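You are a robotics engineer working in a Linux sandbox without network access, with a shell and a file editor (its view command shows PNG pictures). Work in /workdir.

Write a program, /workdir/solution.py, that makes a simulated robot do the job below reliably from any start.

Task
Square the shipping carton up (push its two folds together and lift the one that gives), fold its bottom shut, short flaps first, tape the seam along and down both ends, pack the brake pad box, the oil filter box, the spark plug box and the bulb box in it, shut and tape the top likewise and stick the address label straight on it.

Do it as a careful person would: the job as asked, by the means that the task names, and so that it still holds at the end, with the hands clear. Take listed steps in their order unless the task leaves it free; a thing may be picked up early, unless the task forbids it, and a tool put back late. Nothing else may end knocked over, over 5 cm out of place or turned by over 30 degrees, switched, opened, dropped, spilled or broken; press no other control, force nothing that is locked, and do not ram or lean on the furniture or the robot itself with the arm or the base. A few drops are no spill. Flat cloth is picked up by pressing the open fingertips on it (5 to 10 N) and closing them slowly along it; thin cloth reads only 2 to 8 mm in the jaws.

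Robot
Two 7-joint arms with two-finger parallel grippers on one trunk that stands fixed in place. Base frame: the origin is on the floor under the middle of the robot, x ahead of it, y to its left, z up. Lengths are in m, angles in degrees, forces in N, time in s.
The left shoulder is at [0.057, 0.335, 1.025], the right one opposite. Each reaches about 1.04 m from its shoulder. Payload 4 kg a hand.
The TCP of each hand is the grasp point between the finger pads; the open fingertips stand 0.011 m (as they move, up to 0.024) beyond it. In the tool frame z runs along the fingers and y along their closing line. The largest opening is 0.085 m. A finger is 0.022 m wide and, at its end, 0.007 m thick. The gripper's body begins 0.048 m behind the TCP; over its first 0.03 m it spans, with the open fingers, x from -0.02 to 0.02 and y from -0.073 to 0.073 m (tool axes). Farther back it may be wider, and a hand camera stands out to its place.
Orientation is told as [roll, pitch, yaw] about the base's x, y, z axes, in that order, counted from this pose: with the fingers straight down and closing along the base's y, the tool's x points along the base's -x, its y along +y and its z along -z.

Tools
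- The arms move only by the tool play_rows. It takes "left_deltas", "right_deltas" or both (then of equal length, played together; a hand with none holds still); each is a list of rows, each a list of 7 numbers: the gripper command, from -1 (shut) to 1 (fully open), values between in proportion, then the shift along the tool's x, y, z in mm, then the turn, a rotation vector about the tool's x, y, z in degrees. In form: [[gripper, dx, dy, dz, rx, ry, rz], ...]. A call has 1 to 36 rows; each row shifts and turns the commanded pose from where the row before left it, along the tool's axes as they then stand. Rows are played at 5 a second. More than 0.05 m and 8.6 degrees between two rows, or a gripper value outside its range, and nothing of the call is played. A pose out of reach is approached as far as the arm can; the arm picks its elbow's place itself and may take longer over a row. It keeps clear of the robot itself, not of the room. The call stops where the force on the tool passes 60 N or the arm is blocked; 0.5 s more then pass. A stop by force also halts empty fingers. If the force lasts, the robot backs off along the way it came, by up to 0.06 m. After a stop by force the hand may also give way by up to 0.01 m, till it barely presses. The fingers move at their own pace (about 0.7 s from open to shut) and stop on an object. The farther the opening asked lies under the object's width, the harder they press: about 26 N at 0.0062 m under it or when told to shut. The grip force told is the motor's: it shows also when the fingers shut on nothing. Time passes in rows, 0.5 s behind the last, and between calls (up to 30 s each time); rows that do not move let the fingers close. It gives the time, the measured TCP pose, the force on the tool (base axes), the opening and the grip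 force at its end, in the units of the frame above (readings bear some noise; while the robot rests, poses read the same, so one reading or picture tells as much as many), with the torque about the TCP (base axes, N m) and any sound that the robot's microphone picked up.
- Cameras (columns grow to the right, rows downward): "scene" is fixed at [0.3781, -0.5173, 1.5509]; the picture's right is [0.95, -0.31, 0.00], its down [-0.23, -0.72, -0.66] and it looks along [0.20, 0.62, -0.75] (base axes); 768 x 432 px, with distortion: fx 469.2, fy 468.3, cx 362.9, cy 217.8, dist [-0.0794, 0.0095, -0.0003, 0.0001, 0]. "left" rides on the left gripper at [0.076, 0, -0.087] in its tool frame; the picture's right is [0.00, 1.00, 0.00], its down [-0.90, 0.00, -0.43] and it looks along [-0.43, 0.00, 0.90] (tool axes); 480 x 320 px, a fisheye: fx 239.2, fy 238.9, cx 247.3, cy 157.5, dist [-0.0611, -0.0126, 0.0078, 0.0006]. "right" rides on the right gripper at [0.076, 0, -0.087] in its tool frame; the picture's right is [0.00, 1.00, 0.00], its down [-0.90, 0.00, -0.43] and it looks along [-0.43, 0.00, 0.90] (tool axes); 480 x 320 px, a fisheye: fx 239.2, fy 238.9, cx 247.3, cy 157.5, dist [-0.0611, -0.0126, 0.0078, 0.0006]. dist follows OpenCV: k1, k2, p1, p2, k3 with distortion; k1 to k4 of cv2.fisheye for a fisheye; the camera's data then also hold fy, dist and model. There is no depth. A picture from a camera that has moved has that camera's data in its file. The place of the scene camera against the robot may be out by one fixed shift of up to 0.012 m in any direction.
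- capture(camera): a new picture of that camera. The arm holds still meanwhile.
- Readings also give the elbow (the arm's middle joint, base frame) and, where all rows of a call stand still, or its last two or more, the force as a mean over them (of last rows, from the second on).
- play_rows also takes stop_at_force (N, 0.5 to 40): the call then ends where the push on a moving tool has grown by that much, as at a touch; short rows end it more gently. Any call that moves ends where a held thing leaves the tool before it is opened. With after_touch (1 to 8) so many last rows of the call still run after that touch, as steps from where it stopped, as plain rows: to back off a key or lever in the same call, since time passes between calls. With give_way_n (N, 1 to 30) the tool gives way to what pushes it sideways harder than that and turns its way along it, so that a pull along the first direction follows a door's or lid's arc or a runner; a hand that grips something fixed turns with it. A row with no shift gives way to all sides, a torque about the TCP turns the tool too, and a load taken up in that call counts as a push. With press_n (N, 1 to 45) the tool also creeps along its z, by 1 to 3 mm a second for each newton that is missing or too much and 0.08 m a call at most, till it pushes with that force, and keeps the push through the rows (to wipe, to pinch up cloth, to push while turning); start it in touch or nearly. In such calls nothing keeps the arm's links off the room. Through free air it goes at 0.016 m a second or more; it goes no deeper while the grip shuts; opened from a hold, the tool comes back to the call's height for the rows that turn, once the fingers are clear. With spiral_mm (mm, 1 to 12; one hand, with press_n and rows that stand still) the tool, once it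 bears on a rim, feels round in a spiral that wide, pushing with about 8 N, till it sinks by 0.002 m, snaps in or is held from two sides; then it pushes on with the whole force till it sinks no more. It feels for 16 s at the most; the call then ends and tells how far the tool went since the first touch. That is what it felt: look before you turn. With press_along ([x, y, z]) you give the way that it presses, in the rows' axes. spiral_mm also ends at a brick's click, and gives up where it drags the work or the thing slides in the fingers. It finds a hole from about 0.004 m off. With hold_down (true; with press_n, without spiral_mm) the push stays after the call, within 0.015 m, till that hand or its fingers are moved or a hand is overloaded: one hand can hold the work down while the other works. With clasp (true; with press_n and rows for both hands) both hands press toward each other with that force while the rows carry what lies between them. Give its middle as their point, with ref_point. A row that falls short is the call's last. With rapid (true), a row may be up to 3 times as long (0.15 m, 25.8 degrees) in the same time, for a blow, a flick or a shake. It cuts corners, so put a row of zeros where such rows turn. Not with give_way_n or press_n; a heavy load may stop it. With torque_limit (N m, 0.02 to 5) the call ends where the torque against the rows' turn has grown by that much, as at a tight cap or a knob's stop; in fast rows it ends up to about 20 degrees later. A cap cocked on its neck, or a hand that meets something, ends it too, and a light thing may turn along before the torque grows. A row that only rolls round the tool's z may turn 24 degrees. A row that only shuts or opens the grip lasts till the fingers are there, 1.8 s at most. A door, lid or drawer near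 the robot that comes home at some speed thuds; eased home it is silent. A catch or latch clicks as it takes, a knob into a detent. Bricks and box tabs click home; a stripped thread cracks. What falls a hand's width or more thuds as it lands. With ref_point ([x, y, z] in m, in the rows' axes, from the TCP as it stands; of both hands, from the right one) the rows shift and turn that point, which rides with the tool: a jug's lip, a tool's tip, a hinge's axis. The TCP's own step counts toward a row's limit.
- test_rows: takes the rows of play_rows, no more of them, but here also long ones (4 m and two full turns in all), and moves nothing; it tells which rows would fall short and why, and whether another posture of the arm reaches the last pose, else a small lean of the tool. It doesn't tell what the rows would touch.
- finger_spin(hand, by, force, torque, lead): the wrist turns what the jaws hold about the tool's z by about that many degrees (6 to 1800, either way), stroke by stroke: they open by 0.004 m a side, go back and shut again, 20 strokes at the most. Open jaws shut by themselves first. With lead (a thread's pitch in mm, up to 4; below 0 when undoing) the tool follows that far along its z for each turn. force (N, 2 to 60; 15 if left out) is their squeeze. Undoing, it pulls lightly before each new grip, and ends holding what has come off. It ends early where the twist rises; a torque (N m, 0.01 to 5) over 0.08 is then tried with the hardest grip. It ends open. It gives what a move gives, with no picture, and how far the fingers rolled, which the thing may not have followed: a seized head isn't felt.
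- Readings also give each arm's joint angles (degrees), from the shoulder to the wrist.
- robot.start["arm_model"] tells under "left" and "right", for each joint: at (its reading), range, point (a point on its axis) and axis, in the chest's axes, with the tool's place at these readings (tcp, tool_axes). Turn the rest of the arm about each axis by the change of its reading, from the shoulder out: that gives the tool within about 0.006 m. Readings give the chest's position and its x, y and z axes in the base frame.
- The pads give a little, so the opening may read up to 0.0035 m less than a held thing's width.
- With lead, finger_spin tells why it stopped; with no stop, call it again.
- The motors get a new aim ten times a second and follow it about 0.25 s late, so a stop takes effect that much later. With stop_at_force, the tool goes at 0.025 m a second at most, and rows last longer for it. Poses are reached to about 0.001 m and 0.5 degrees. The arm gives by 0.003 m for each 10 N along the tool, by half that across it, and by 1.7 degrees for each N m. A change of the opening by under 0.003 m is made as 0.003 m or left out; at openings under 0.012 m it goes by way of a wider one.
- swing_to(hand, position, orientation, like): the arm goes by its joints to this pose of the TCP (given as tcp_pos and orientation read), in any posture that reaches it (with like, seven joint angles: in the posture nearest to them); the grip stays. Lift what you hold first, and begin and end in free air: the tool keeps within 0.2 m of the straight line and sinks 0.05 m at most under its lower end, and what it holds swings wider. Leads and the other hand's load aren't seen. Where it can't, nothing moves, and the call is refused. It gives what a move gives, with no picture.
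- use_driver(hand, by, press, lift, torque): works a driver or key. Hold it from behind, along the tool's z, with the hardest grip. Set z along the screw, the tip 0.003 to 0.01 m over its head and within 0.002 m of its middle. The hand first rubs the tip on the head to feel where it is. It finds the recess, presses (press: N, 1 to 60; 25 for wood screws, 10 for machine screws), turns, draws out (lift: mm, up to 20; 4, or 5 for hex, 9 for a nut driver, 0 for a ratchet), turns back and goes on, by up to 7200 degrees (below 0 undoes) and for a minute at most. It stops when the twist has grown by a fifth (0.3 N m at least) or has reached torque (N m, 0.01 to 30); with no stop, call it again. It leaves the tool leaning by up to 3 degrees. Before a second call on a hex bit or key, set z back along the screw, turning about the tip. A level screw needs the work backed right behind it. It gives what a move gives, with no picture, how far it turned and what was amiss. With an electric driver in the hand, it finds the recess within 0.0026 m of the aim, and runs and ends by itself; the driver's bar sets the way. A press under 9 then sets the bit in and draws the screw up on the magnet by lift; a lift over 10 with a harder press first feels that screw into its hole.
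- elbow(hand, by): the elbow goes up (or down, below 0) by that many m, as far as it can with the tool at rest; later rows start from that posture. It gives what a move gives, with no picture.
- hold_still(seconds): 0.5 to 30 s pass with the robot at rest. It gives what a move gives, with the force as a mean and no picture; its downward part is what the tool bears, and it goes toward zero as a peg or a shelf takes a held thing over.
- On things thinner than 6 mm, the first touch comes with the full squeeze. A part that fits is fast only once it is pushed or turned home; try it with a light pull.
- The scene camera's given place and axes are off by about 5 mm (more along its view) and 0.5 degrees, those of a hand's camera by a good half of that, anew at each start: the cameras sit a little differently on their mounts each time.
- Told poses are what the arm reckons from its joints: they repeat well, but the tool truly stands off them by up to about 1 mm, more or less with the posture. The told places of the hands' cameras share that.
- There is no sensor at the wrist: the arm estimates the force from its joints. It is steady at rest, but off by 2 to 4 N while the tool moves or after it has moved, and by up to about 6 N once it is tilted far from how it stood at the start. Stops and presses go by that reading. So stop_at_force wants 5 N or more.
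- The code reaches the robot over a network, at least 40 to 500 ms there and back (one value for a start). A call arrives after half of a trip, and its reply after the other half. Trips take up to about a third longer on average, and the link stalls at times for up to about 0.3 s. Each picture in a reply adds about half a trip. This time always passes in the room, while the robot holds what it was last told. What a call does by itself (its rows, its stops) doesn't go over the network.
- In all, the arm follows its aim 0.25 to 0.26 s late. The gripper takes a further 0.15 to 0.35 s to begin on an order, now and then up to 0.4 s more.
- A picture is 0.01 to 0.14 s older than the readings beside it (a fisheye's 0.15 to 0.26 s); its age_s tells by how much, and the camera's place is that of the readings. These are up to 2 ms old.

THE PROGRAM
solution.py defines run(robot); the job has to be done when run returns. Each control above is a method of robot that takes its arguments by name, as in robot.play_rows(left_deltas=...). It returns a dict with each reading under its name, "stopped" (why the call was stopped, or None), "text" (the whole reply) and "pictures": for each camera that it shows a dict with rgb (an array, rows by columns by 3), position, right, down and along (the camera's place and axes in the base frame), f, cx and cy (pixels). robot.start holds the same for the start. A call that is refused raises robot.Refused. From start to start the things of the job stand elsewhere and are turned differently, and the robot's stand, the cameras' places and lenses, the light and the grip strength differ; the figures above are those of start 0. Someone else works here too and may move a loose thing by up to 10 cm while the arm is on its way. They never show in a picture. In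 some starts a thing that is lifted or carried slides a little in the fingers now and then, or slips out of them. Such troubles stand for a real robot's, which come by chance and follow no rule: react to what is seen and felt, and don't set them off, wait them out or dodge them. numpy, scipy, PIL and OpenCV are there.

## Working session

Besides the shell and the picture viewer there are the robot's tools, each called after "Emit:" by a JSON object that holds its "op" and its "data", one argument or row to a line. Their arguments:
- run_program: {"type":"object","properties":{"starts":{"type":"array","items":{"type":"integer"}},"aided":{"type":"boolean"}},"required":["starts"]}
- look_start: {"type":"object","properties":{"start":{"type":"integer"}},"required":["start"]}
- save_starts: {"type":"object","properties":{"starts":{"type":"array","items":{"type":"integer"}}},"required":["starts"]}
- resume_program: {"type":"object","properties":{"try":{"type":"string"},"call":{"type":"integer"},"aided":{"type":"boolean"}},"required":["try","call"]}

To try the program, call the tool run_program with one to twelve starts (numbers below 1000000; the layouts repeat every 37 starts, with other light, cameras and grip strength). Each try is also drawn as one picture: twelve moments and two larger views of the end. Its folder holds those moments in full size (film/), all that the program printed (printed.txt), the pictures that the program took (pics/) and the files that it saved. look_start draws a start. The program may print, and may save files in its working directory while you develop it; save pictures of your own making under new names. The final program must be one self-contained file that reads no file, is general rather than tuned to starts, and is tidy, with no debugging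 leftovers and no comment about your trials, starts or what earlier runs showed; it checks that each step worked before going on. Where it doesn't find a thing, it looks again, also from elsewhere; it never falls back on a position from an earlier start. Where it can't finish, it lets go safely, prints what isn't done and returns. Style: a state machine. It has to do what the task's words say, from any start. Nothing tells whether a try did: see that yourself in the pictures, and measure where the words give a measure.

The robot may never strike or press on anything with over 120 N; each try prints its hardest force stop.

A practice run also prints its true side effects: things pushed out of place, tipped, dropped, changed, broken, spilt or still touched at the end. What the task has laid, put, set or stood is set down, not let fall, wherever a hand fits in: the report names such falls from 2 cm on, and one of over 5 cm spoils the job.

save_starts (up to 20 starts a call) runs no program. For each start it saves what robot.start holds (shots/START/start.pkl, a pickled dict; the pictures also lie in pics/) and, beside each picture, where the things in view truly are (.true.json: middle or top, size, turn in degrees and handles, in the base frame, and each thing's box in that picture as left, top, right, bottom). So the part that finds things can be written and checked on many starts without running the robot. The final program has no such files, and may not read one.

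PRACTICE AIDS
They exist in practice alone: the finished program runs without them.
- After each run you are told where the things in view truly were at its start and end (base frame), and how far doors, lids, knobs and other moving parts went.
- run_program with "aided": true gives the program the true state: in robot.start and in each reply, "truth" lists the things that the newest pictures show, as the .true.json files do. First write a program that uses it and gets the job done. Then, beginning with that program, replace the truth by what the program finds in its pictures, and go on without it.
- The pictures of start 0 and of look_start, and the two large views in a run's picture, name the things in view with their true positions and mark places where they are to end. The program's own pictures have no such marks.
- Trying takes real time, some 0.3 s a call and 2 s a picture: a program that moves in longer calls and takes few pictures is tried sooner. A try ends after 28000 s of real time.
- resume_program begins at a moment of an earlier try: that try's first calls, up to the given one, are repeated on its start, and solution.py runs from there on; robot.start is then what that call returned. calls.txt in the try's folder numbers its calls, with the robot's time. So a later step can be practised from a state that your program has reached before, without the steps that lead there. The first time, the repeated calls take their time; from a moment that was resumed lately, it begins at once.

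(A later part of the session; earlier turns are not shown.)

```bash
cd /workdir && cat src/job.py
```

```text
# ---------------------------------------------------------------- the job

class Job:
    """The states of the job. Each returns the next state, or raises Trouble and is then begun anew."""

    def __init__(self, robot):
        self.arms = Arms(robot)
        self.eyes = Eyes(robot, self.arms)
        self.edge = self.wall = self.lane = self.berth = None
        self.carton = self.gun = self.gun_home = self.grip = self.label = self.way = None
        self.boxes, self.shear, self.skewed, self.upright = {}, 0, 0, False

    # ------------------------------------------------------------ helpers

    @staticmethod
    def paths(frame, pose, values):
        """Both hands' paths through pose(side, value), given in the frame."""
        return {hand: [frame @ pose(side, value) for value in values] for hand, side in SIDE.items()}

    def come_down(self, height, **paths):
        """Brings the hands to the start of their paths from a safe height."""
        self.arms.reach(**{hand: [path[0].at_height(max(height, path[0].p[2])), *path] for hand, path in paths.items()})
        self.arms.move(speed=0.12, wait=0.2, **{hand: path[0] for hand, path in paths.items()})

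    def go_up(self, height, *hands):
        self.arms.move(**{hand: self.arms.aim[hand].at_height(max(height, self.arms.aim[hand].p[2]))
                          for hand in hands or SIDE})

    def blocks(self, but=None):
        """The things on the left of the table, as (pose, size)."""
        return [(self.label + -0.003 * Z, (*LABEL, 0.01)), (self.label.at_height(TABLE + FEEDER[2] / 2), FEEDER),
                (Pose([0, self.wall + 0.5, 0]), (4, 1, 4)), *(box for name, box in self.boxes.items() if name != but)]

    def find_boxes(self):
        self.boxes = {name: self.eyes.box(name, pose, self.label) for name, (pose, _) in self.boxes.items()}

    def choose_lane(self):
        """The carton is worked on midway between the tape gun and the things on the left."""
        self.lane = (rightmost(self.blocks()) + (self.gun @ gun_shape())[..., 1].max() + 0.017) / 2

    def carton_block(self):
        return self.carton, 2 * vec(HALF_WIDTH, HALF_LENGTH, OPEN_END)

    def box_way(self, name, ways, *blocks):
        """The best way of one kind to handle a box among the other things."""
        blocks = [*blocks, self.carton_block(), *self.blocks(but=name)]
        return self.arms.best_way('left', ways(name, *self.boxes[name], blocks))

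    def close_in(self, name, hand):
        """Brings the left hand down to a box, after a last look at it."""
        pose, size = self.boxes[name]
        self.arms.move(left=[hand.back(0.08), hand.back(0.05)], speed=0.12, wait=0.2)
        self.eyes.expect(name, box_patch(self.eyes.view('left'), name, pose), pose @ cuboid(size), 0.003)
        if self.arms.move(left=hand, touch=10):
            raise Trouble(f'something is in the way of the {name}')

    def step_aside(self, hand):
        self.arms.reach(**{hand: viewing(SIDE[hand], self.carton.at_height(0.79).p) + SIDE[hand] * 0.12 * Y})

    def look(self):
        """Finds the standing carton; returns the angles of its upper flaps."""
        self.carton, flaps = self.eyes.carton(self.carton, fit_standing)
        return flaps

    def roll(self, start, end, camera, tilts, lift):
        """Clasps the end walls and rolls the carton about its length."""
        begin = self.carton.at_height(0)
        goal = level(self.edge + 0.11, self.lane, 0)

        def pose(side, share, gap, rise):
            roll, (x, y, _) = start + share * (end - start), begin.p + share * (goal.p - begin.p)
            hand = clasping(side, roll + camera, np.interp(share, [0, 1], tilts), gap) + turn(Y, roll) @ (0.008 * Z)
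            return level(x, y, middle_height(roll) + rise, (1 - share) * begin.yaw) @ hand

        def paths(*stations):
            return {hand: [pose(side, *station) for station in stations] for hand, side in SIDE.items()}

        carried = [(share, -0.006, lift) for share in np.linspace(0, 1, abs(end - start) // 6)]
        self.come_down(1.04, **paths((0, 0.02, 0), *carried))
        self.arms.move(**paths((0, -0.006, 0)), speed=0.03)
        self.arms.move(**paths(*carried), speed=0.1)
        self.arms.move(**paths((1, -0.006, 0), (1, 0.02, 0)), speed=0.04)
        self.carton = goal.at_height(middle_height(end))
        self.go_up(1.04)

    def place(self, depth, y, yaw):
        """Sees to it that the carton stands so far from the table's edge, lifting it by its end walls."""
        def paths(*stations):
            return {hand: [steering(carton, side, gap) for carton, gap in stations] for hand, side in SIDE.items()}

        for _ in range(4):
            flaps = self.look()
            start, goal = self.carton, level(self.edge + depth, y, self.carton.p[2], yaw)
            if steps(start, goal, 0.012, 3) == 1:
                return flaps
            carried = [(carton + 0.006 * Z, -0.007) for carton in [start, *between(start, goal, 8)]]
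            self.come_down(1.02, **paths((start, 0.022), *carried))
            self.arms.move(**paths((start, -0.007)), speed=0.03)
            self.arms.move(**paths(*carried, (goal, -0.007)), speed=0.07)
            self.arms.move(**paths((goal, 0.022)), speed=0.04)
            self.carton = goal
            self.go_up(1.04)
        raise Trouble('the carton does not go where it is put')

    def hold_lid(self, pose):
        self.arms.move(speed=0.07, left=[self.arms.aim['left'] + 0.036 * Z,
                                         *(self.carton @ pose(z) for z in (0.022, -0.014))])

    def taping_way(self, grip):
        return [self.carton @ gun_at(*station) @ grip for station in TAPE_WAY]

    def make_ready(self, way):
        """If the right arm is in no posture to lead the gun along the way, it takes one high over the table."""
        if self.arms.strain('right', way) > 8:
            self.go_up(1.17, 'right')
            self.come_down(1.17, right=way)

    def lead_gun(self, stations, speed):
        self.arms.move(right=[self.carton @ gun_at(*station) @ self.grip for station in stations], speed=speed)

    def roller(self):
        """Where the held gun's roller is, in the carton's frame."""
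        return (self.carton.inv() @ self.arms.pose('right') @ self.grip.inv()).p

    def lay_tape(self, stations, normal):
        """Runs the roller over one face. At each station it makes up for how the gun has moved in the fingers."""
        def hand(station, deeper):
            return self.carton @ (gun_on(*station, normal) + -deeper * normal) @ self.grip

        self.arms.move(right=hand(stations[0], 0), speed=0.035)
        for here, there in zip(stations, stations[1:]):
            seen, lifted = by_roller(self.grip, self.eyes.gun_grip()), []
            if np.linalg.norm(seen.p - self.grip.p) > 0.009:
                lifted.append(hand(here, -0.012))
                self.grip = seen
                lifted.append(hand(here, -0.012))
            play = np.clip(ROLLER - normal @ (self.roller() - gun_at(*here).p), -0.003, 0.016)
            self.arms.move(right=[*lifted, hand(here, play), hand(there, play)], speed=0.04)

    def carry_gun(self, rest, hand, way, further):
        """Takes the gun with the hand so placed and carries it along the way, in a posture fit to go further."""
        self.arms.reach(right=[*descent(hand.jaws(0.06)), *way, *further])
        self.arms.move(right=hand.back(0.08).jaws(0.06), speed=0.12, wait=0.2)
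        if rest == ON_BACK:
            self.eyes.expect('tape gun', gun_patch(self.eyes.view('right'), self.gun), self.gun @ gun_shape())
        self.arms.move(right=hand.jaws(0.06), speed=0.06)
        self.arms.grasp('right', 'tape gun', 0, 0.033, play=0.016)  # the handle, taken flat or across its corners
        self.grip = resting(self.gun, rest).inv() @ hand
        self.arms.move(right=way[0], speed=0.05)
        self.arms.move(right=way, speed=0.1)

    def lay_gun_down(self, hand):
        self.arms.move(right=hand, touch=15)
        self.arms.release('right', hand.w or 0.06)
        self.arms.move(right=descent(self.arms.aim['right'])[::-1], speed=0.1)

    # ------------------------------------------------------------ states

    def survey(self):
        self.edge, self.carton, self.gun, self.label, self.boxes = self.eyes.survey()
        self.gun_home = self.gun
        self.wall = max(pose.p[1] for pose, _ in self.boxes.values()) + 0.115
        self.arms.kin['left'].elbow_limit = max(0.4, self.wall - 0.065)
        self.choose_lane()
        return self.lay_out

    def check_boxes(self):
        """Looks whether a box has been moved into the way."""
        self.step_aside('right')
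        self.find_boxes()
        self.choose_lane()
        return self.lay_out

    def lay_out(self):
        """Slides the flat carton to where both folds have room for a hand."""
        flat, (self.shear,) = self.eyes.carton(self.carton, fit_lying)
        self.carton = flat
        if self.shear > 83:
            self.carton = flat.at_height(middle_height(90))
            return self.stand
        if self.shear > 15:
            return self.square
        blocks = self.blocks() + [(self.gun @ part, size) for part, size in GUN_PARTS]
        hands = [on_fold(side, 2, 0.02) for side in SIDE.values()]
        points = np.concatenate([borders(flat_shape()).reshape(-1, 3), *(hand @ hand_points(hand.w) for hand in hands)])
        ideal = vec(self.edge + 0.125, self.lane + 0.015, TABLE)

        def merit(place):
            room = min(clearance(place @ points, blocks), 0.015)
            return room + 3 * min(room - 0.004, 0) - np.linalg.norm(place.p - ideal) / 12 - abs(place.yaw) / 2000

        goal = max((level(*ideal + vec(x, y, 0), yaw) for x in (-0.04, -0.02, 0, 0.02)
                    for y in np.linspace(-0.04, 0.04, 17) for yaw in (-10, 0, 10)), key=merit)
        if merit(flat) > merit(goal) - 0.005 or steps(flat, goal, 0.004, 2) == 1:
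            return self.square
        self.come_down(0.9, **self.paths(flat, on_flat, [0.04]))
        self.eyes.expect('carton', self.eyes.view('left').patch('brown', flat.p, 0.2), flat @ flat_shape())
        self.arms.move(**self.paths(flat, on_flat, [0]), speed=0.05)
        slide = between(flat, goal + 0.005 * unit(goal.p - flat.p), 3)  # the arms give by that much before it moves
        self.arms.move(speed=0.06, spin=15, **{hand: [place @ on_flat(side, 0) for place in slide]
                                               for hand, side in SIDE.items()})
        self.carton = goal
        self.go_up(0.85)
        return self.lay_out

    def square(self):
        """Pushes the folds together, lifts the right one and breaks the creases, so that the carton stays square."""
        arms, start = self.arms, self.shear if self.shear > 15 else 2
        flat = self.carton @ Pose(-np.mean(fold_places(start), 0) * Y)
        self.come_down(0.9, **{hand: [flat @ on_fold(side, start, 0.02) + 0.055 * Z, flat @ on_fold(side, 94)]
                               for hand, side in SIDE.items()})
        self.eyes.expect('carton', self.eyes.view('left').patch('brown', flat.p, 0.2), self.carton @ lying_shape(start))
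        if arms.move(**self.paths(flat, lambda side, gap: on_fold(side, start, gap) + 0.004 * Z, [0.02]), touch=15):
            raise Trouble('something lies beside the folds')
        arms.move(**self.paths(flat, lambda side, gap: on_fold(side, start, gap), [0.02, 0]), speed=0.06)
        arms.move(**self.paths(flat, on_fold, np.linspace(start + 3, 94, 29)))
        arms.move(right=[flat @ on_roof(96, 0.011, w) for w in np.linspace(0.03, 0.06, 7)], speed=0.04)
        arms.move(left=[arms.aim['left'] + vec(0, 0.02, 0.02), arms.aim['left'] + vec(0, 0.10, 0.24)])
        arms.move(right=[flat @ on_roof(shear, np.interp(shear, [100, 130], [0.011, 0.004]))
                         for shear in np.linspace(96, 131, 12)])
        arms.pause(10)
        arms.move(right=[flat @ on_roof(shear, 0.004) for shear in np.linspace(131, 90, 12)])
        arms.move(right=[flat @ on_roof(85, -0.008), flat @ on_roof(80, -0.05)], speed=0.04)
        self.carton = flat @ Pose(-0.015 * Y)
        return self.check_boxes

    def stand(self):
        """Stands the carton bottom up."""
        self.carton, roll = self.eyes.carton(self.carton, partial(fit_rolled, False))
        if roll == 180:
            return self.fold
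        self.roll(90, 180, -70, (22, 3), 0.008)
        return self.stand

    def fold(self):
        """Folds the short flaps in, keeps them down with one hand and folds the long flaps over them."""
        near, _, far, _ = self.look()
        if min(near, far) > 35:
            return self.take_gun
        arms, carton = self.arms, self.carton
        above = carton.p[2] + OPEN_END + 0.05
        if max(near, far) < 25:
            self.come_down(above, **{hand: [carton @ on_short_flap(side, 0, -0.025), carton @ on_short_flap(side, 100)]
                                     for hand, side in SIDE.items()})
            arms.move(**self.paths(carton, on_short_flap, np.linspace(0, 100, 13)))
            arms.move(left=[carton @ on_both_short_flaps(w) for w in np.linspace(0.002, OPEN, 14)])
        for hand, dip in (('right', 0.017), ('left', 0.011)):
            self.go_up(above, hand)
            path = [carton @ on_long_flap(SIDE[hand], angle) for angle in np.linspace(0, 90, 12)]
            self.come_down(above, **{hand: [carton @ on_long_flap(SIDE[hand], 0, -0.02), *path]})
            arms.move(**{hand: [*path, carton @ on_long_flap(SIDE[hand], 90, dip)]})
        arms.pause(6)
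        arms.move(**self.paths(carton, on_long_flap, np.linspace(80, 30, 6)))
        self.go_up(above)
        return self.fold

    def take_gun(self):
        """Moves and turns the carton so that both arms reach all of its seam, and picks up the tape gun."""
        y = np.clip(-0.06, self.lane - 0.035, max(self.lane, rightmost(self.blocks()) - 0.21))
        self.place(max(0.115, 0.61 - self.edge), y, np.interp(y, [-0.14, -0.06, 0], [41, 49, 52]))
        self.gun, rest = self.eyes.gun(self.gun)
        if rest != ON_BACK:
            return self.check_gun
        way = low_way(self.gun @ GUN_GRIP, self.taping_way(GUN_GRIP)[0], GUN_GRIP)
        self.carry_gun(rest, self.gun @ GUN_GRIP, way, self.taping_way(GUN_GRIP) + way[::-1])
        self.grip = self.eyes.gun_grip()
        if steps(self.grip, GUN_GRIP, 0.012, 15) > 1:
            raise Trouble('the tape gun has shifted in the fingers')
        self.make_ready(self.taping_way(self.grip))
        return self.tape

    def tape(self):
        """Holds the long flaps shut and runs the gun up one end, along the seam and down the other end."""
        arms, carton = self.arms, self.carton
        press = [carton @ astride_seam(z, w) for z, w in
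                 ((0.09, OPEN), (0.014, OPEN), (0.008, 0.065), (0.002, 0.045), (-0.014, 0.045))]
        arms.reach(left=[*press, carton @ beside_seam(0), carton @ behind_gun(0)])
        arms.move(left=press, speed=0.05)
        self.lead_gun(TAPE_APPROACH, 0.12)
        self.lay_tape(FIRST_END, -Y)
        self.lead_gun(FIRST_CORNER, 0.035)
        self.lay_tape(SEAM_START, Z)
        self.hold_lid(beside_seam)
        self.lay_tape(SEAM_REST, Z)
        self.hold_lid(behind_gun)
        self.lead_gun(LAST_CORNER, 0.035)
        self.lay_tape(LAST_END, Y)
        return self.leave_seam

    def leave_seam(self):
        """Takes both hands off the carton, from wherever the gun has got to. Pulling it away cuts the tape."""
        arms, carton, (_, y, z) = self.arms, self.carton, self.roller()
        if y > 0.09 and z < LID - 0.02:
            self.lead_gun(TAPE_CUT[:1], 0.06)
            way_back = TAPE_CUT + TAPE_RETURN
        else:
            away = carton.R @ vec(0, np.sign(y) * 0.02, max(0, LID + 0.068 - z))
            arms.move(right=arms.aim['right'] + away, speed=0.06)
            way_back = [station for station in TAPE_RETURN if station[0] < y] + TAPE_RETURN[-1:]
        if arms.aim['left'].p[2] < carton.p[2] + LID + 0.1:
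            arms.move(left=[arms.aim['left'] + 0.036 * Z, carton @ beside_seam(0.06),
                            carton @ beside_seam(0.15) + 0.2 * Y])
        self.lead_gun(way_back, 0.12)
        return self.put_gun_back

    def put_gun_back(self):
        """Lays the tape gun down where it was found."""
        if 'right' in self.arms.holding:
            with suppress(Trouble):
                self.grip = self.eyes.gun_grip()
            way = low_way(self.arms.aim['right'], self.gun_home @ self.grip, self.grip)
            self.make_ready(way)
            self.arms.move(right=way, speed=0.1)
            self.lay_gun_down(self.gun_home @ self.grip)
        return self.check_gun

    def check_gun(self):
        """Sees to it that the tape gun lies as it was found, also if it has slipped out of the fingers."""
        arms = self.arms
        if 'right' in arms.holding:
            self.lay_gun_down(arms.aim['right'].at_height(GUN_HEIGHT))
        under_hand = self.gun_home + (arms.aim['right'].p - self.gun_home @ GUN_GRIP.p)
        self.gun, rest = self.eyes.gun(under_hand.at_height(GUN_HEIGHT))
        if rest == ON_BACK and steps(self.gun, self.gun_home, 0.03, 10) == 1:
            arms.kin['right'].obstacles = []
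            return self.check_tape
        with suppress(Trouble):
            self.look()
        self.step_aside('left')
        blocks = arms.kin['right'].obstacles = [self.carton_block()]
        if not (best := arms.best_way('right', gun_moves(self.gun, rest, self.gun_home, blocks))):
            raise Trouble('the tape gun is out of reach')
        _, start, way, end = best
        self.carry_gun(rest, start, way, descent(end)[::-1])
        self.lay_gun_down(end)
        return self.check_gun

    def check_tape(self):
        if min(self.look()) < 70:
            return self.fold
        self.place(0.12, self.lane, 0)
        taped = self.eyes.taped(self.carton)
        self.go_up(self.carton.p[2] + 0.22)
        if not taped:
            return self.take_gun
        return self.take_label if self.upright else self.turn_over

    def turn_over(self):
        """Rolls the carton onto its taped bottom."""
        self.carton, roll = self.eyes.carton(self.carton, partial(fit_rolled, True))
        if roll == 0:
            self.upright = True
            return self.take_box
        self.roll(roll, 0, 15, (np.interp(roll, [0, 180], [24, -25]), 24), 0.025)
        return self.turn_over

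    def take_box(self):
        """Picks up the next box, with the carton well within the left arm's reach."""
        arms, name = self.arms, next(iter(self.boxes))
        self.look()
        if self.berth is None or self.carton.p[0] > max(0.6, self.edge + 0.092):
            self.berth = self.berth or rightmost(self.boxes.values()) - HALF_LENGTH - 0.055
            self.place(0.08, self.berth, 0)
        self.step_aside('right')
        self.find_boxes()
        if not (best := self.box_way(name, box_grips)):
            return self.free_box
        (_, _, grip), held = best
        width = self.boxes[name][1][1]
        over, place = (self.carton @ hand for hand in packing(name, width, held))
        aloft = Pose([min(grip.p[0], over.p[0] + 0.04), grip.back(0.08).p[1], over.p[2]], grip.R, grip.w)
        self.way = [*between(aloft.jaws(None), over, 2), place]
        arms.reach(left=[aloft, grip.back(0.08), grip, aloft, *self.way])
        self.close_in(name, grip)
        arms.grasp('left', name, held.w, width)
        arms.move(left=[arms.aim['left'].back(0.08), aloft.jaws(None)], speed=0.12)
        return self.pack_box

    def free_box(self):
        """Draws the next box into the open, so that the fingers have room beside it."""
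        name, brink = next(iter(self.boxes)), (Pose([self.edge - 0.5, 0, TABLE]), (1, 4, 0.024))
        if not (best := self.box_way(name, box_drags, brink)):
            raise Trouble(f'the {name} is out of reach')
        path, start, end = best
        self.arms.reach(left=path)
        self.close_in(name, start + 0.004 * Z)
        self.arms.move(left=[start, start, end, end, end.back(0.02)], speed=0.03)
        self.go_up(0.98, 'left')
        return self.take_box

    def pack_box(self):
        """Sets the box down in the carton."""
        arms, name = self.arms, self.arms.holding.get('left')
        if not name:
            return self.check_packed
        halfway, over, place = self.way
        arms.move(left=[halfway, over], speed=0.15)
        arms.move(left=[place + 0.055 * Z, place], touch=8)
        if arms.aim['left'].p[2] > place.p[2] + 0.045:
            raise Trouble(f'the {name} does not go in')
        arms.release('left', place.w + 0.011)
        arms.move(left=arms.aim['left'] + 0.055 * Z, speed=0.05)
        arms.move(left=over, speed=0.15)
        return self.check_packed

    def check_packed(self):
        for name in self.eyes.contents(self.carton):
            self.boxes.pop(name, None)
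        return self.take_box if self.boxes else self.fold

    def take_label(self):
        """Pinches the end that stands out from the feeder and peels the label off."""
        arms = self.arms
        self.look()
        self.label = self.eyes.label(self.label)
        end = self.label @ Pose([-LABEL[0] / 2, 0, 0.005])
        self.skewed = np.clip(self.label.yaw, -8, 15) - self.label.yaw  # keeps the wrist off wall and carton
        grip, lifted = end @ pinching(20, self.skewed, 0.03), end @ pinching(12, self.skewed, 0) + 0.17 * Z
        over, laid = (self.carton @ laying_label(angle, self.skewed) for angle in (70, 4))
        before = end @ pinching(20, self.skewed, 0.03, -0.02)
        self.come_down(0.95, left=[before, grip, lifted, over, laid, laid + 0.06 * Y])
        arms.move(left=grip, speed=0.05)
        arms.grasp('left', 'label', 0, 0)
        arms.move(left=lifted, speed=0.08)
        return self.stick_label

    def stick_label(self):
        """Lays the label along the far half of the lid, free end first, and pins it there to let go of it."""
        arms, carton, skewed = self.arms, self.carton, self.skewed
        if 'left' not in arms.holding:
            return self.take_label
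        arms.reach(right=[carton @ dabbing(-0.15, 0.12), carton @ dabbing(0.07, 0)])
        for _ in range(3):
            arms.move(left=carton @ laying_label(45, skewed) + 0.06 * Z, speed=0.15, wait=1)
            aside = free_end(self.eyes.view('right'), carton)
            if aside is None:
                arms.release('left', 0.012)
                raise Trouble('the label is not in the fingers')
            if abs(aside) < 0.002:
                break
            skewed -= np.degrees(aside / 0.145)
        arms.move(left=[carton @ laying_label(angle, skewed) for angle in (45, 35, 25, 15, 4)], speed=0.05)
        arms.move(right=[carton @ dabbing(-0.03, 0.02), carton @ dabbing(-0.03, -0.01)], speed=0.1)
        arms.move(left=carton @ laying_label(6, skewed))
        arms.release('left', 0.012)
        return self.press_label

    def press_label(self):
        """Draws the left hand from under the label's end and dabs the label down all along."""
        arms = self.arms
        if arms.aim['left'].p[2] < self.carton.p[2] + LID + 0.1:
            arms.move(left=arms.aim['left'] + 0.05 * Y, speed=0.03)
            arms.move(left=arms.aim['left'] + vec(0, 0.03, 0.15))
        arms.move(right=[self.carton @ dabbing(y, z) for y in (-0.03, 0, 0.03, 0.05, 0.072, -0.05, -0.072)
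                         for z in (0.02, -0.008, -0.008, 0.02)], speed=0.08)
        self.go_up(1.0)
        return self.check_label

    def check_label(self):
        self.step_aside('right')
        place = self.carton @ level(HALF_WIDTH / 2, 0, LID, 90)
        if abs(wrap(self.eyes.label(place).yaw - place.yaw, 180)) > 5:
            print('Not done: the label sticks askew.')
        return None

    # ------------------------------------------------------------ when something went wrong

    def recover(self, state):
        """Takes the hands out of the work and names the state to begin again with."""
        if state in (self.tape, self.leave_seam) and 'right' in self.arms.holding:
            return self.leave_seam
        for hand in SIDE:
            with suppress(Trouble):
                away = self.arms.aim[hand].back(0 if hand in self.arms.holding else 0.03)
                height = 0 if self.arms.holding.get(hand) == 'tape gun' else 1.05
                self.arms.move(speed=0.1, **{hand: [away, away.at_height(max(height, away.p[2]))]})
        if state in (self.take_gun, self.tape, self.leave_seam):
            return self.put_gun_back
        if state == self.free_box:  # a box that is hemmed in has to wait for the others
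            name = next(iter(self.boxes))
            self.boxes[name] = self.boxes.pop(name)
            return self.take_box
        return self.check_boxes if state == self.square else state

    def give_up(self, state):
        """Puts down what the hands hold, where they took it."""
        for hand in list(self.arms.holding):
            with suppress(Trouble):
                source = self.arms.taken_at[hand]
                self.come_down(1.05, **{hand: [source + 0.05 * Z, source]})
                self.arms.move(touch=10, **{hand: source})
                self.arms.release(hand, min(OPEN, self.arms.pose(hand).w + 0.015))
                self.go_up(1.05, hand)
        print(f'Not done: the job from the step "{state.__name__.replace("_", " ")}" on.')

    def work(self, state):
        visits = Counter()
        while state:
            step = state.__name__, self.upright, len(self.boxes)
            visits[step] += 1
            if visits[step] > MAX_VISITS:
                return self.give_up(state)
            try:
                state = state()
            except Trouble as trouble:
                print(f'{state.__name__}: {trouble}')
                state = self.recover(state)


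def run(robot):
    job = Job(robot)
    job.work(job.survey)
```

```bash
cd /workdir && cat src/eyes.py src/fits.py src/shapes.py src/grips.py
```

```text
class Eyes:
    """Finds the things of the job with the two hands' cameras."""

    def __init__(self, robot, arms):
        self.robot, self.arms = robot, arms
        self.grey, self.mount = {}, {hand: np.zeros(6) for hand in SIDE}

    def view(self, hand):
        picture = self.robot.capture(camera=hand)['pictures'][hand]
        return View(picture, self.grey[hand], self.mount[hand], self.arms.pose(hand).w)

    def views(self, **poses):
        self.arms.reach(wait=0.4, **poses)
        return [self.view(hand) for hand in poses]

    def find(self, what, near, stations, fit):
        """Looks from stations(near) until fit(views, near) is sure of the thing, from elsewhere if it is not."""
        offsets = [vec(0, 0, 0), vec(0.015, 0, 0.03), vec(-0.06, 0, 0.06)]
        for _ in range(6):
            views = self.views(**{hand: station + offsets[0] for hand, station in stations(near).items()})
            pose, form, match = fit(views, near)
            if match < 0.5:
                offsets = offsets[1:] + offsets[:1]
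            elif np.linalg.norm(pose.p - near.p) < 0.025:
                return pose, form
            near = pose
        raise Trouble(f'the {what} is not to be seen')

    def survey(self):
        """The table's near edge, and the poses of carton, tape gun, label and boxes."""
        first = [View(self.robot.start['pictures'][hand]) for hand in SIDE]
        self.grey = {hand: view.grey for hand, view in zip(SIDE, first)}
        edge = table_edge(first)
        flat = level(edge + 0.16, fit_flat(first, level(edge + 0.16, 0, TABLE))[0].p[1], TABLE)
        second, turned = (self.views(**{hand: surveying(side, flat.p, quarter) for hand, side in SIDE.items()})
                          for quarter in (False, True))
        carton = self.calibrate(fit_flat(second, flat)[0], first, second, turned)
        gun = fit_gun(second[1:], flat + vec(0.21, -0.38, GUN_HEIGHT - TABLE))[0]
        label = fit_label(second[:1], flat + vec(0.17, 0.3, FEEDER[2]))[0]
        boxes = {name: fit_box(name, [second[0], turned[0]], flat + vec(-0.04, 0.33, 0))[:2] for name in BOXES}
        return edge, carton, gun, label, boxes

    def calibrate(self, flat, *pairs):
        """Works out how the cameras sit on their mounts from pairs of views of the flat carton."""
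        patches = [view.patch('brown', flat.p, 0.15) for pair in pairs for view in pair]
        points = borders(flat_shape(), 16)

        def pixels(x):
            mounts = list(x[3:].reshape(2, 6)) * len(pairs)
            return [patch.view.project(level(x[0], x[1], TABLE, x[2]) @ points, mount)
                    for patch, mount in zip(patches, mounts)]

        spread = np.r_[0.02, 0.02, 5, ([0.0015] * 3 + [0.0025] * 3) * 2]
        x, share = fit_outline(patches, pixels, np.r_[flat.p[:2], flat.yaw, np.zeros(12)], spread)
        if share < 0.8:
            return flat
        self.mount = dict(zip(SIDE, x[3:].reshape(2, 6)))
        for pair in pairs:
            for hand, view in zip(SIDE, pair):
                view.mount = self.mount[hand]
        return level(x[0], x[1], TABLE, x[2])

    def carton(self, near, fit):
        return self.find('carton', near, lambda pose: {hand: viewing(side, pose.at_height(max(pose.p[2], 0.79)).p)
                                                       for hand, side in SIDE.items()}, fit)

    def gun(self, near):
        def stations(pose):
            middle = pose @ GUN_GRIP.p
            return {'right': looking(np.minimum(middle, [0.8, -0.05, 1]) + 0.33 * Z, middle - 0.025 * X)}
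        return self.find('tape gun', near, stations, fit_gun)

    def gun_grip(self):
        for _ in range(2):
            grip, match = fit_gun_grip(self.view('right'), self.arms.pose('right'))
            if match > 0.6:
                return grip
        raise Trouble('the tape gun sits badly in the hand')

    def box(self, name, near, label):
        def stations(pose):
            slant = np.interp(np.linalg.norm((pose.p - label.p)[:2]), [0.09, 0.15], [0.16, 0])  # to see under the label
            aside = max(0.04, pose.p[1] + 0.03 - self.arms.kin['left'].elbow_limit)
            return {'left': looking(pose.p + vec(0.02 - slant, -aside, 0.31), pose.p)}
        return self.find(name, near, stations, partial(fit_box, name))

    def contents(self, carton):
        """The boxes that show in the open carton."""
        found = set()
        for view in self.views(**{hand: viewing(side, carton.p) for hand, side in SIDE.items()}):
            inside = Patch(view, view.clear).drawn(view.project(borders(carton @ cuboid((0.15, 0.22, 0.1)))))
            found |= {name for name in BOXES if (grow(view.coloured(BOXES[name][0]), -1) & inside).sum() > 60}
        return found

    def label(self, near):
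        return self.find('label', near, lambda pose: {'left': looking(pose.p + 0.24 * Z, pose.p)}, fit_label)[0]

    def taped(self, carton):
        """Whether tape covers all of the seam and runs down both ends."""
        views = self.views(**{hand: carton @ facing_end(side) for hand, side in SIDE.items()})
        return all(taped_spots(*seen, carton).all() for seen in zip(views, SIDE.values()))

    def expect(self, what, patch, faces, play=0.005):
        """The last look before a touch."""
        if patch.astray(faces, play) > 0.04:
            raise Trouble(f'the {what} is not where it was')


# ---------------------------------------------------------------- finding the things

def table_edge(views):
    """The x at which the dark floor gives way to the table."""
    xs = np.arange(0.33, 0.6, 0.002)
    spots = np.stack(np.meshgrid(xs, np.linspace(-0.35, 0.42, 60), TABLE, indexing='ij'), -1)[:, :, 0]
    grey = [np.where(view.clear & (view.saturation < 0.2), view.value, np.nan) for view in views]
    values = np.hstack([at_pixels(image, view.project(spots)) for image, view in zip(grey, views)])
    return xs[2 + np.argmax(np.nan_to_num(values[4:] - values[:-4]).sum(1))]


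def fit_flat(views, near):
    return locate([view.patch('brown', near.p, 0.2) for view in views], flat_shape, near, range(-30, 31, 15))


def fit_lying(views, near):
    patches = [view.patch('brown', near.p + 0.05 * Z, 0.18) for view in views]
    return locate(patches, lying_shape, near, (-15, 0, 15), [[2], [25], [50], [70], [90]], [10])


def fit_standing(views, near):
    """Also gives the angles of the upper flaps."""
    lower = 90 if near.p[2] < middle_height(90) else 0
    flaps = [(0, 0, 0, 0), (0, 45, 0, 45), (0, 90, 50, 90), (50, 90, 0, 90), (50, 90, 50, 90), (90, 90, 90, 90)]
    return locate([view.patch('brown', near.p, 0.16) for view in views], lambda *upper: carton_shape(upper, lower),
                  near, (-20, 0, 20), flaps, [6] * 4)


def fit_rolled(taped, views, near):
    """Also tells how far the open carton is rolled over. Once taped, it stands upright if no tape shows on top."""
    patches = [view.patch('brown', near.p, 0.18) for view in views]
    fits = []
    for roll in (90, 180):
        faces = carton_shape(lower=90 * taped) @ turn(Y, roll).T
        pose, _, match = locate(patches, lambda: faces, near.at_height(middle_height(roll)), (-20, 0, 20))
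        fits.append((pose, roll, match))
    pose, roll, match = max(fits, key=lambda fit: fit[2])
    far_halves = [taped_spots(view, -side, pose) for view, side in zip(views, SIDE.values())]  # free of glare
    if taped and roll == 180 and np.mean(far_halves) < 0.5:
        return pose.at_height(middle_height(0)), 0, match
    return pose, roll, match


def gun_patch(view, near):
    return view.patch('red', near @ GUN_GRIP.p, 0.3)


def fit_gun(views, near):
    """Also tells how the gun rests. Where little but the handle shows, the roll of tape tells its ends apart."""
    patch, brown, fits = gun_patch(views[0], near), views[0].coloured('brown'), []
    sights = (ON_BACK, 1), (ON_FACE, -1), (ON_EDGE, 0), (ON_EDGE, 1), (ON_NOSE, 0)
    for (rest, side), half in product(sights, (0, 180)):
        faces = resting(level(0, 0, 0), rest) @ gun_shape(side) - GUN_HEIGHT * Z
        place, _, match = locate([patch], lambda: faces, near.turned(Z, half), range(-84, 85, 12))
        roll = patch.drawn(patch.view.project(gun_body(resting(place, rest), slice(3, None))))
        roll &= patch.view.clear & ~patch.mask
        fits.append((place, rest, match * min(1, 6 * (roll & brown).sum() / (roll.sum() + 1))))
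        if rest == ON_BACK and match > 0.8:
            break
    return max(fits, key=lambda fit: fit[2])


def fit_gun_grip(view, hand):
    """The hand's pose on the gun, which may have drooped or slid between the pads, and how well it matches."""
    def grip(x):
        return GUN_GRIP.turned(Y, -x[3]) + vec(x[0], 0, x[2])

    def pixels(x):
        return [view.project(hand @ (grip(x) + x[1] * Y).inv() @ borders(gun_shape()))]

    def overlap(x):
        return patch.overlap(pixels(x)[0])

    red, chroma = view.coloured('red'), view.saturation * view.value
    red &= chroma > 0.55 * np.median(np.r_[chroma[red], 0])
    patch = Patch(view, filled([blob for blob in blobs(grow(grow(red, -2), 2)) if len(blob) > 100], red.shape), pull=22)
    guesses = np.array(list(product(np.linspace(-0.048, 0, 5), [0], (0, 0.012, 0.026), range(-15, 19, 3))))
    guess = max(guesses, key=lambda x: overlap(x) - 5 * x[2])
    fitted = fit_outline([patch], pixels, guess, vec(0.02, 0.003, 0.001, 10), (10, 5, 3))[0]
    x = fitted if overlap(fitted) > overlap(guess) - 0.02 else guess
    return grip(x), overlap(x)


def taped_spots(view, side, carton):
    """For spots on half of the seam and down one end: whether they are redder than the board beside them."""
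    line = [(0, side * y, LID) for y in np.arange(0.005, 0.1, 0.015)]
    line += [(0, side * HALF_LENGTH, LID - z) for z in (0.012, 0.03, 0.047)]
    redness = np.log(cv2.blur(view.rgb[..., 0] / view.rgb[..., 2], (5, 5)))
    spots = vec(*line)[:, None] + np.outer([-0.012, 0.012, -0.05, 0.05], X)
    across = at_pixels(redness, view.project(carton @ spots))
    return across[:, :2].max(1) - across[:, 2:].max(1) > 0.2


def label_patch(view, near, least):
    return Patch(view, view.around(grow(grow(view.white(least), -1), 1) & view.within(near.p, 0.105), near.p, 0.08))


def fit_label(views, near):
    """Tries several levels of white, for part of the label may be dim."""
    fits = []
    for least in (1.4, 1.25, 1.12):
        pose = near
        for _ in range(2):
            patches = [label_patch(view, pose, least) for view in views]
            pose, _, match = locate(patches, label_shape, pose, range(-45, 46, 15))
        fits.append((pose, (), match))
    return max(fits, key=lambda fit: fit[2])


def free_end(view, carton):
    """How far beside its place on the lid the free end of the label hangs; None if no label hangs there."""
    z = carton.p[2] + LID + 0.06
    table = view.project(carton @ np.linspace([0.17, -0.1, -LID], [0.17, 0.1, -LID], 20))
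    white = grow(view.white(1.22 * np.median(at_pixels(view.value, table))) & view.clear, -1)
    if white.any():
        x, y, _ = (carton.inv() @ view.on_level(np.argwhere(white)[:, ::-1], z) - 0.041 * X).T
        over = (abs(x) < 0.085) & (abs(y) < HALF_LENGTH)
        if over.sum() > 1500:
            end = over & (y < np.percentile(y[over], 2) + 0.025)
            return np.percentile(x[end], [2, 98]).mean()
    return None


def box_patch(view, name, near, glare=False):
    """A box's colour; with glare, also the pale spots that adjoin it."""
    mask = view.around(view.coloured(BOXES[name][0]), near.p, 0.2)
    if glare and mask.any():
        middle = view.on_level(np.argwhere(mask).mean(0)[::-1], near.p[2])[0]
        whole = mask | view.pale(view.within(middle, 0.045).sum())
        labels = cv2.connectedComponents(grow(whole, 1).astype(np.uint8))[1]
        mask = whole & np.isin(labels, labels[mask]) & view.within(middle, 0.075)
    return Patch(view, hull(mask))


def fit_box(name, views, near):
    """Also gives the box's size as it lies, for it may have tipped onto its side."""
    (length, width, height), fits = BOXES[name][1], []
    for glare in (False, True):
        patches = [box_patch(view, name, near, glare) for view in views]
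        for size, likelihood in (((length, width, height), 1), ((length, height, width), 0.93)):
            middle = near.at_height(TABLE + size[2] / 2)
            pose, _, match = locate(patches, lambda: cuboid(size), middle, range(0, 180, 15))
            fits.append((pose, size, match * likelihood))
    return max(fits, key=lambda fit: fit[2])


# ---------------------------------------------------------------- the things' shapes, as four-cornered faces

def prism(ring, shift):
    """The faces of a convex prism over a ring of points."""
    ring = np.array(ring, float)
    after = np.roll(ring, -1, 0)
    base = np.stack([ring[:-1], ring[1:], ring[-2::-1], ring[:0:-1]], 1)[:len(ring) // 2 - 1]
    return np.concatenate([np.stack([ring, after, after + shift, ring + shift], 1), base, base + shift])


def cuboid(size, middle=np.zeros(3)):
    return prism(middle + np.array([[1, 1, -1], [-1, 1, -1], [-1, -1, -1], [1, -1, -1]]) * size / 2, size[2] * Z)


def carton_shape(upper=(0, 0, 0, 0), lower=0, shear=90):
    """The carton with its flaps folded in by these angles; upper goes -x, -y, +x, +y."""
    across, along = (HALF_WIDTH - BOARD) * vec(sind(shear), -cosd(shear), 0), (HALF_LENGTH - BOARD) * Y
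    corners = [along - across, -along - across, across - along, across + along]
    faces = []
    for a, b, hinge, angle in zip(corners, corners[1:] + corners[:1], (LONG_HINGE, SHORT_HINGE) * 2, upper):
        run = unit(b - a)
        out = np.cross(run, Z)
        panels = [(-hinge * Z, Z, 2 * hinge, 0)]
        panels += [(hinge * end, cosd(fold) * end - sind(fold) * out, FLAP, 0.002)
                   for end, fold in ((Z, angle), (-Z, lower))]
        for root, rise, height, inset in panels:
            foot = np.array([a + inset * run, b - inset * run]) + root + BOARD / 2 * out
            middle = np.concatenate([foot, foot[::-1] + height * rise])
            faces += [middle + side * BOARD / 2 * np.cross(run, rise) for side in (1, -1)]
    return np.array(faces)


def lying_shape(shear):
    """The carton on its long wall; the frame lies on the table under its middle."""
    return Pose((BOARD + (HALF_WIDTH - BOARD) * sind(shear)) * Z, turn(Y, -90)) @ carton_shape(shear=shear)


def flat_shape():
    return lying_shape(2)


def gun_shape(side=1):
    """The tape gun's red parts, hub and handle; its frame lies in the roller, x away from the handle.

    From side 1 all of them show, from side -1 a plate hides some of both, and edge-on (0) only the handle shows.
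    """
    arc, front = (np.linspace(24, 156, 8), -0.18) if side < 0 else (range(0, 360, 20), -0.1627)
    hub = prism([[-0.1045 + 0.0357 * cosd(a), 0.06 + 0.0357 * sind(a), 0.0256 * side] for a in arc], 0.002 * side * Z)
    handle = cuboid((front + 0.2947, *HANDLE), vec((front - 0.2947) / 2, 0.0335, 0))
    return np.concatenate([hub, handle]) if side else handle


def label_shape():
    return cuboid((*LABEL, 0))[-1:]


def hand_points(w):
    """Points on the outside of the fingers, their links, the camera and the wrist."""
    tip = tip_reach(w)
    profile = [(w / 2, tip), (w / 2 + 0.007, tip), (w / 2 + 0.009, tip - 0.03), (w / 2 + 0.031, tip - 0.048),
               (0.06 + 0.15 * w, -0.085)]
    finger = np.concatenate([np.linspace(a, b, 6) for a, b in zip(profile, profile[1:])])
    return np.array([(x, side * y, z) for y, z in finger for side in (1, -1) for x in (-0.011, 0, 0.011)]
                    + [(x, y, -0.083) for x in (-0.053, 0.063, 0.097) for y in (-0.015, 0.015)]
                    + [(0.045 * cosd(a), 0.045 * sind(a), z) for a in range(0, 360, 45) for z in (-0.14, -0.22, -0.31)])


def clearance(points, blocks):
    """The least distance of the points from blocks, given as (pose, size); below 0 inside."""
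    gaps = [abs(pose.inv() @ points) - np.divide(size, 2) for pose, size in blocks]
    distances = [np.linalg.norm(np.maximum(gap, 0), axis=-1) + np.minimum(gap.max(-1), 0) for gap in gaps]
    return np.min(distances, initial=np.inf)


def rightmost(blocks):
    return min((pose @ cuboid(size))[..., 1].min() for pose, size in blocks)


def box_grips(name, pose, size, blocks):
    """The ways to take a box across its width for which the hand has room.

    Each is (merit, the hand's path, the hand's pose in the frame of the box's foot once it is held).
    """
    length, width, height = size
    depth = min(height - 0.006, 0.024)
    for yaw in range(0, 360, 90 if length - width < 0.002 else 180):
        foot = pose.turned(Z, yaw).at_height(TABLE)
        for offset in np.linspace(-1, 1, 5) * (length / 2 - 0.022):
            pitch = max(5, np.degrees((abs(SLOTS[name][1]) - offset - 0.048) / 0.11))  # away from the carton's end wall
            held = tip_at(vec(offset, 0, height - depth + 0.008 * sind(pitch)), leaning(-pitch, 0), width - 0.0035)
            hand = foot @ held.jaws(width + 0.01)
            room = min(clearance(hand.back(d) @ hand_points(hand.w), blocks) for d in np.arange(0, 0.09, 0.01))
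            if room > 0.005:
                merit = min(room, 0.012) - abs(offset) / 8 - 0.004 * (wrap(foot.yaw + 20) / 120) ** 4
                yield merit, descent(hand), held


def box_drags(name, pose, size, blocks):
    """The ways to draw a box along the table with the fingertips on its top, each as (merit, path, start, end)."""
    choices = product(range(4), (1, -1), (15, 30, 45, 60), (0.035, 0.06), (0.006, 0.014))
    for quarter, camera, lean, distance, inset in choices:
        out = pose.turned(Z, 90 * quarter).R[:, 0]
        spot = pose.p + (size[2] / 2 - 0.002) * Z - (size[quarter % 2] / 2 - inset) * out  # so far back, it won't tip
        hand = touching(spot, Z, axes(-cosd(lean) * Z - sind(lean) * out, camera * out), 0.02)
        shift = distance * out
        path = [*between(hand.back(0.09), hand, 9), *between(hand, hand + shift, 4)]
        room = min(0.012, clearance((pose + shift) @ borders(cuboid(size)), blocks),
                   clearance(np.array([place @ hand_points(hand.w) for place in path]), blocks))
        merit = room + 2 * min(room, 0) + 0.01 * any(box_grips(name, pose + shift, size, blocks))
        merit += 0.002 * hand.R[0, 0] - lean / 12000 - distance / 100 - inset / 2
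        yield merit, [*descent(hand), hand + shift], hand, hand + shift


def packing(name, width, held):
    """The hand with a box over the carton, and in the box's slot, where it leans to keep its links off the wall."""
    side, y = SLOTS[name]
    over = level(0, 0.035, OPEN_END + 0.04, -90 * np.sign(y))
    foot = Pose([0, y, 2 * BOARD - LID + 0.002 + width / 2 * sind(17)], over.R)
    hand = foot.turned(Y, -17 * side) @ held
    outmost = max(side * (hand @ hand_points(width + 0.007))[:, 0])
    return over @ held, hand + side * (HALF_WIDTH - 2 * BOARD - outmost) * X
```

```bash
cd /workdir && cat src/base.py src/arms.py
```

```text
"""Squares up, folds, tapes, packs, shuts and labels a shipping carton with two arms.

The job is a state machine (class Job). Each state looks, acts, checks what it did and names the next state.
Lengths are in metres and angles in degrees.
"""
import re
from collections import Counter
from contextlib import suppress
from functools import partial
from itertools import product

import cv2
import numpy as np
from scipy.ndimage import map_coordinates
from scipy.optimize import least_squares
from scipy.spatial.transform import Rotation as Rot

X, Y, Z = np.eye(3)
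SIDE = {'left': 1, 'right': -1}
TABLE = 0.740
OPEN = 0.085
MAX_STRAIN = 10
MAX_VISITS = 12  # how often a state is begun before the job is given up

# The carton's frame lies in the middle of its walls: x across the seam, y along it, z up.
BOARD = 0.0035
HALF_WIDTH, HALF_LENGTH = 0.0785, 0.1135
FLAP = 0.076
LONG_HINGE, SHORT_HINGE = 0.0483, 0.0445
LID = 0.050
OPEN_END = LONG_HINGE + FLAP

BOXES = {  # colour and size
    'brake pad box': ('red', (0.090, 0.052, 0.030)),
    'oil filter box': ('yellow', (0.052, 0.052, 0.048)),
    'spark plug box': ('blue', (0.085, 0.026, 0.026)),
    'bulb box': ('green', (0.070, 0.042, 0.038)),
}
SLOTS = {  # by which long wall each box is packed and where along it, so that the fingers fit in any order
    'brake pad box': (1, 0.057), 'oil filter box': (-1, -0.016), 'spark plug box': (-1, 0.059), 'bulb box': (1, -0.066),
}
LABEL = (0.160, 0.072)
FEEDER = (0.118, 0.120, 0.075)
HANDLE, ROLLER = (0.022, 0.030), 0.012  # the tape gun: its handle's width and height, and its roller's radius


class Trouble(Exception):
    """A step did not go as it should."""


# ---------------------------------------------------------------- geometry

def vec(*values):
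    return np.array(values, float)


def unit(v):
    return np.asarray(v, float) / np.linalg.norm(v)


def sind(angle):
    return np.sin(np.radians(angle))


def cosd(angle):
    return np.cos(np.radians(angle))


def wrap(angle, period=360):
    return (np.asarray(angle) + period / 2) % period - period / 2


def skew(a):
    return np.array([[0, -a[2], a[1]], [a[2], 0, -a[0]], [-a[1], a[0], 0]])


def turn(axis, angle):
    return cv2.Rodrigues(unit(axis) * np.radians(angle))[0]


def rotvec(R):
    return cv2.Rodrigues(R)[0].ravel()


def axes(z, x):
    """The orientation with this z axis and its x axis as near to x as can be."""
    z = unit(z)
    x = unit(x - z * (z @ x))
    return np.column_stack([x, np.cross(z, x), z])


FINGERS_DOWN = axes(-Z, -X)


class Pose:
    """A place and an orientation; for a hand also its opening w (None: as it is)."""

    def __init__(self, p, R=np.eye(3), w=None):
        self.p, self.R, self.w = np.array(p, float), np.array(R, float), w

    def __matmul__(self, other):
        if isinstance(other, Pose):
            return Pose(self.p + self.R @ other.p, self.R @ other.R, other.w)
        return self.p + np.asarray(other, float) @ self.R.T

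    def __add__(self, shift):
        return Pose(self.p + shift, self.R, self.w)

    @property
    def yaw(self):
        return np.degrees(np.arctan2(self.R[1, 0], self.R[0, 0]))

    def inv(self):
        return Pose(-self.R.T @ self.p, self.R.T)

    def back(self, distance):
        return self + -distance * self.R[:, 2]

    def at_height(self, z):
        return Pose([*self.p[:2], z], self.R, self.w)

    def jaws(self, w):
        return Pose(self.p, self.R, w)

    def turned(self, axis, angle):
        return Pose(self.p, turn(axis, angle) @ self.R, self.w)


def level(x, y, z, yaw=0.0):
    return Pose([x, y, z], turn(Z, yaw))


def steps(a, b, shift, angle):
    """How many steps of at most this shift and angle lead from pose a to pose b."""
    turned = np.degrees(np.linalg.norm(rotvec(a.R.T @ b.R)))
    return max(1, int(np.ceil(max(np.linalg.norm(b.p - a.p) / shift, turned / angle) - 1e-6)))


def between(a, b, n):
    """n evenly spaced poses after a, ending at b."""
    whole, w = rotvec(a.R.T @ b.R), a.w if b.w is None else b.w
    return [Pose(a.p + (b.p - a.p) * k / n, a.R @ cv2.Rodrigues(whole * k / n)[0], w) for k in range(1, n + 1)]


# ---------------------------------------------------------------- the hand

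CAMERA = Pose([0.076, 0, -0.087], axes([-0.43, 0, 0.903], Y))


def tip_reach(w):
    """How far the fingertips stand beyond the TCP at opening w."""
    return 0.024 - 0.057 * (1 - np.sqrt(1 - ((w / 2 - 0.006) / 0.057) ** 2))


def tip_at(point, R, w, x=0.0, y=0.0):
    """The hand's pose that puts the spot (x, y) of the fingertips' end plane at the point."""
    return Pose(point - R @ vec(x, y, tip_reach(w)), R, w)


def touching(point, normal, R, w):
    """The hand's pose in which the fingertips just touch, at the point, a face with this outward normal."""
    x, y, _ = -np.clip(R.T @ normal * 20, -1, 1)
    return tip_at(point, R, w, 0.011 * x, (w / 2 + 0.007) * y)


def looking(eye, target, down=-X):
    """The pose of the open hand whose camera looks from the eye at the target."""
    along = np.subtract(target, eye)
    return (Pose(eye, axes(along, np.cross(down, along))) @ CAMERA.inv()).jaws(OPEN)


class Arms:
    """Moves the two hands along paths of poses."""

    def __init__(self, robot):
        self.robot, self.reply = robot, robot.start
        self.kin = {hand: Kin(robot.start, hand) for hand in SIDE}
        self.aim = {hand: self.pose(hand) for hand in SIDE}
        self.holding, self.taken_at = {}, {}

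    def pose(self, hand):
        R = Rot.from_euler('xyz', self.reply[hand + '_orientation'], degrees=True).as_matrix() @ FINGERS_DOWN
        return Pose(self.reply[hand + '_tcp_pos'], R, min(OPEN, self.reply[hand + '_gripper_width']))

    def joints(self, hand):
        return vec(*self.reply[hand + '_joint angles'])

    def take(self, reply):
        """Notes a reply; returns why the call fell short, if it did."""
        self.reply = reply
        unreached = re.search('.*out of reach.*', reply['text'])
        why = reply['stopped'] or unreached and unreached[0]
        if why:
            self.aim = {hand: self.pose(hand).jaws(aim.w) for hand, aim in self.aim.items()}
            for hand in self.holding:
                empty = reply[hand + '_gripper_width'] < 0.012 or reply[hand + '_grasp_force'] < 4
                if 'left the tool' in why and hand + ' hand' in why and empty:
                    raise Trouble(f'the {self.holding.pop(hand)} slipped out of the fingers')
        return why

    def strain(self, hand, path):
        """How awkward the arm gets if it follows the path from where it is."""
        postures = self.kin[hand].trace(self.joints(hand), path)
        return self.kin[hand].strain(postures and postures[1:])

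    def best_way(self, hand, ways):
        """Of ways, each (merit, path, ...), the best one that the arm can follow with ease; None if there is none."""
        for _, path, *more in sorted(ways, key=lambda way: -way[0]):
            if any(strain < 5 for strain, _ in self.kin[hand].best_postures(path, self.joints(hand))):
                return path, *more
        return None

    def move(self, speed=0.2, spin=40, wait=0, touch=None, **paths):
        """Leads the hands through their poses, in step. With touch, ends at that force and tells if it did."""
        paths = {hand: [path] if isinstance(path, Pose) else path for hand, path in paths.items()}
        for hand, path in paths.items():
            if not self.kin[hand].can_follow(self.joints(hand), path):
                raise Trouble(f'the {hand} arm cannot follow its path')
        rows = {hand: [self.aim[hand]] for hand in paths}
        for i in range(max(map(len, paths.values()))):
            legs = {hand: (rows[hand][-1], path[min(i, len(path) - 1)]) for hand, path in paths.items()}
            n = max(steps(a, b, speed / 5, spin / 5) for a, b in legs.values())
            for hand, (a, b) in legs.items():
                rows[hand] += between(a, b, n)
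        return self.play({hand: poses[1:] + poses[-1:] * round(5 * wait) for hand, poses in rows.items()}, touch)

    def play(self, rows, touch):
        """Plays one pose a row, in as many calls as that takes."""
        def delta(a, b):
            step = a.inv() @ b
            return np.r_[np.clip(2 * b.w / OPEN - 1, -1, 1), 1000 * step.p, np.degrees(rotvec(step.R))].tolist()

        while all(rows.values()):
            call = {hand + '_deltas': [delta(a, b) for a, b in zip([self.aim[hand]] + poses, poses[:36])]
                    for hand, poses in rows.items()}
            try:
                reply = self.robot.play_rows(**call, **({'stop_at_force': touch} if touch else {}))
            except self.robot.Refused as refusal:
                raise Trouble(refusal) from None
            row = re.search(r'row (\d+)', reply['stopped'] or '')
            done = int(row[1]) if row else 36
            self.aim.update({hand: poses[:done][-1] for hand, poses in rows.items()})
            rows, aim = {hand: poses[done:] for hand, poses in rows.items()}, self.aim
            why = self.take(reply)
            if why and 'left the tool' in why:  # a thing has merely shifted under the fingers
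                rows = rows if all(rows.values()) else {hand: [aim[hand]] for hand in rows}
                count = max(map(len, rows.values()))
                rows = {hand: between(self.aim[hand], aim[hand], 3) + rows.get(hand, [aim[hand]] * count)
                        for hand in SIDE}
            elif why and touch and reply['stopped']:
                return True
            elif why:
                raise Trouble(why)
        return False

    def swing(self, hand, posture, splits=2):
        """Takes the arm to a posture by its joints, in stages if it must."""
        pose = self.kin[hand].fk(posture)[0]
        angles = Rot.from_matrix(pose.R @ FINGERS_DOWN.T).as_euler('xyz', degrees=True)
        try:
            reply = self.robot.swing_to(hand=hand, position=pose.p.tolist(), orientation=angles.tolist(),
                                        like=posture.tolist())
        except self.robot.Refused:
            halfway = (posture + self.joints(hand)) / 2
            return splits > 0 and self.swing(hand, halfway, splits - 1) and self.swing(hand, posture, splits - 1)
        self.aim[hand] = pose.jaws(self.aim[hand].w)
        if why := self.take(reply):
            raise Trouble(why)
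        return True

    def reach(self, wait=0, **paths):
        """Brings the hands through free air to the start of their paths, in postures fit for the rest."""
        paths = {hand: [path] if isinstance(path, Pose) else path for hand, path in paths.items()}
        starts = {hand: path[0] for hand, path in paths.items()}
        for hand, path in paths.items():
            self.ease(hand, path, 2.5)
        self.move(wait=wait, **starts)
        for hand, path in paths.items():
            if self.ease(hand, path, 5):
                self.move(wait=wait, **starts)

    def ease(self, hand, path, bearable):
        """Swings the arm to another posture if it follows the path with less strain from there; tells if it did.

        A swing bulges out, so it takes place well away from the wall.
        """
        kin, direct = self.kin[hand], self.strain(hand, path)
        if direct > bearable:
            here, there = (pose + min(0, kin.elbow_limit - 0.1 - pose.p[1]) * Y for pose in (self.aim[hand], path[0]))
            better = [q for strain, q in kin.best_postures([there, *path], self.joints(hand)) if strain + 1.5 < direct]
            if better and here.p[1] < self.aim[hand].p[1]:
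                self.move(**{hand: here})
            if any(self.swing(hand, posture) for posture in better):
                return True
        if direct > MAX_STRAIN:
            raise Trouble(f"the work is out of the {hand} arm's reach")
        return False

    def grasp(self, hand, name, w, width, play=0.005):
        """Closes the fingers to the opening w and makes sure that they hold something of this width."""
        self.move(wait=0.8, **{hand: self.aim[hand].jaws(w)})
        if abs(self.pose(hand).w - width) > play or self.reply[hand + '_grasp_force'] < 4:
            self.move(wait=0.4, **{hand: self.aim[hand].jaws(self.pose(hand).w + 0.012)})
            raise Trouble(f'the fingers missed the {name}')
        self.holding[hand], self.taken_at[hand] = name, self.aim[hand]

    def release(self, hand, w):
        del self.holding[hand]
        self.move(wait=0.4, **{hand: self.aim[hand].jaws(w)})

    def pause(self, seconds):
        self.take(self.robot.hold_still(seconds=seconds))
```

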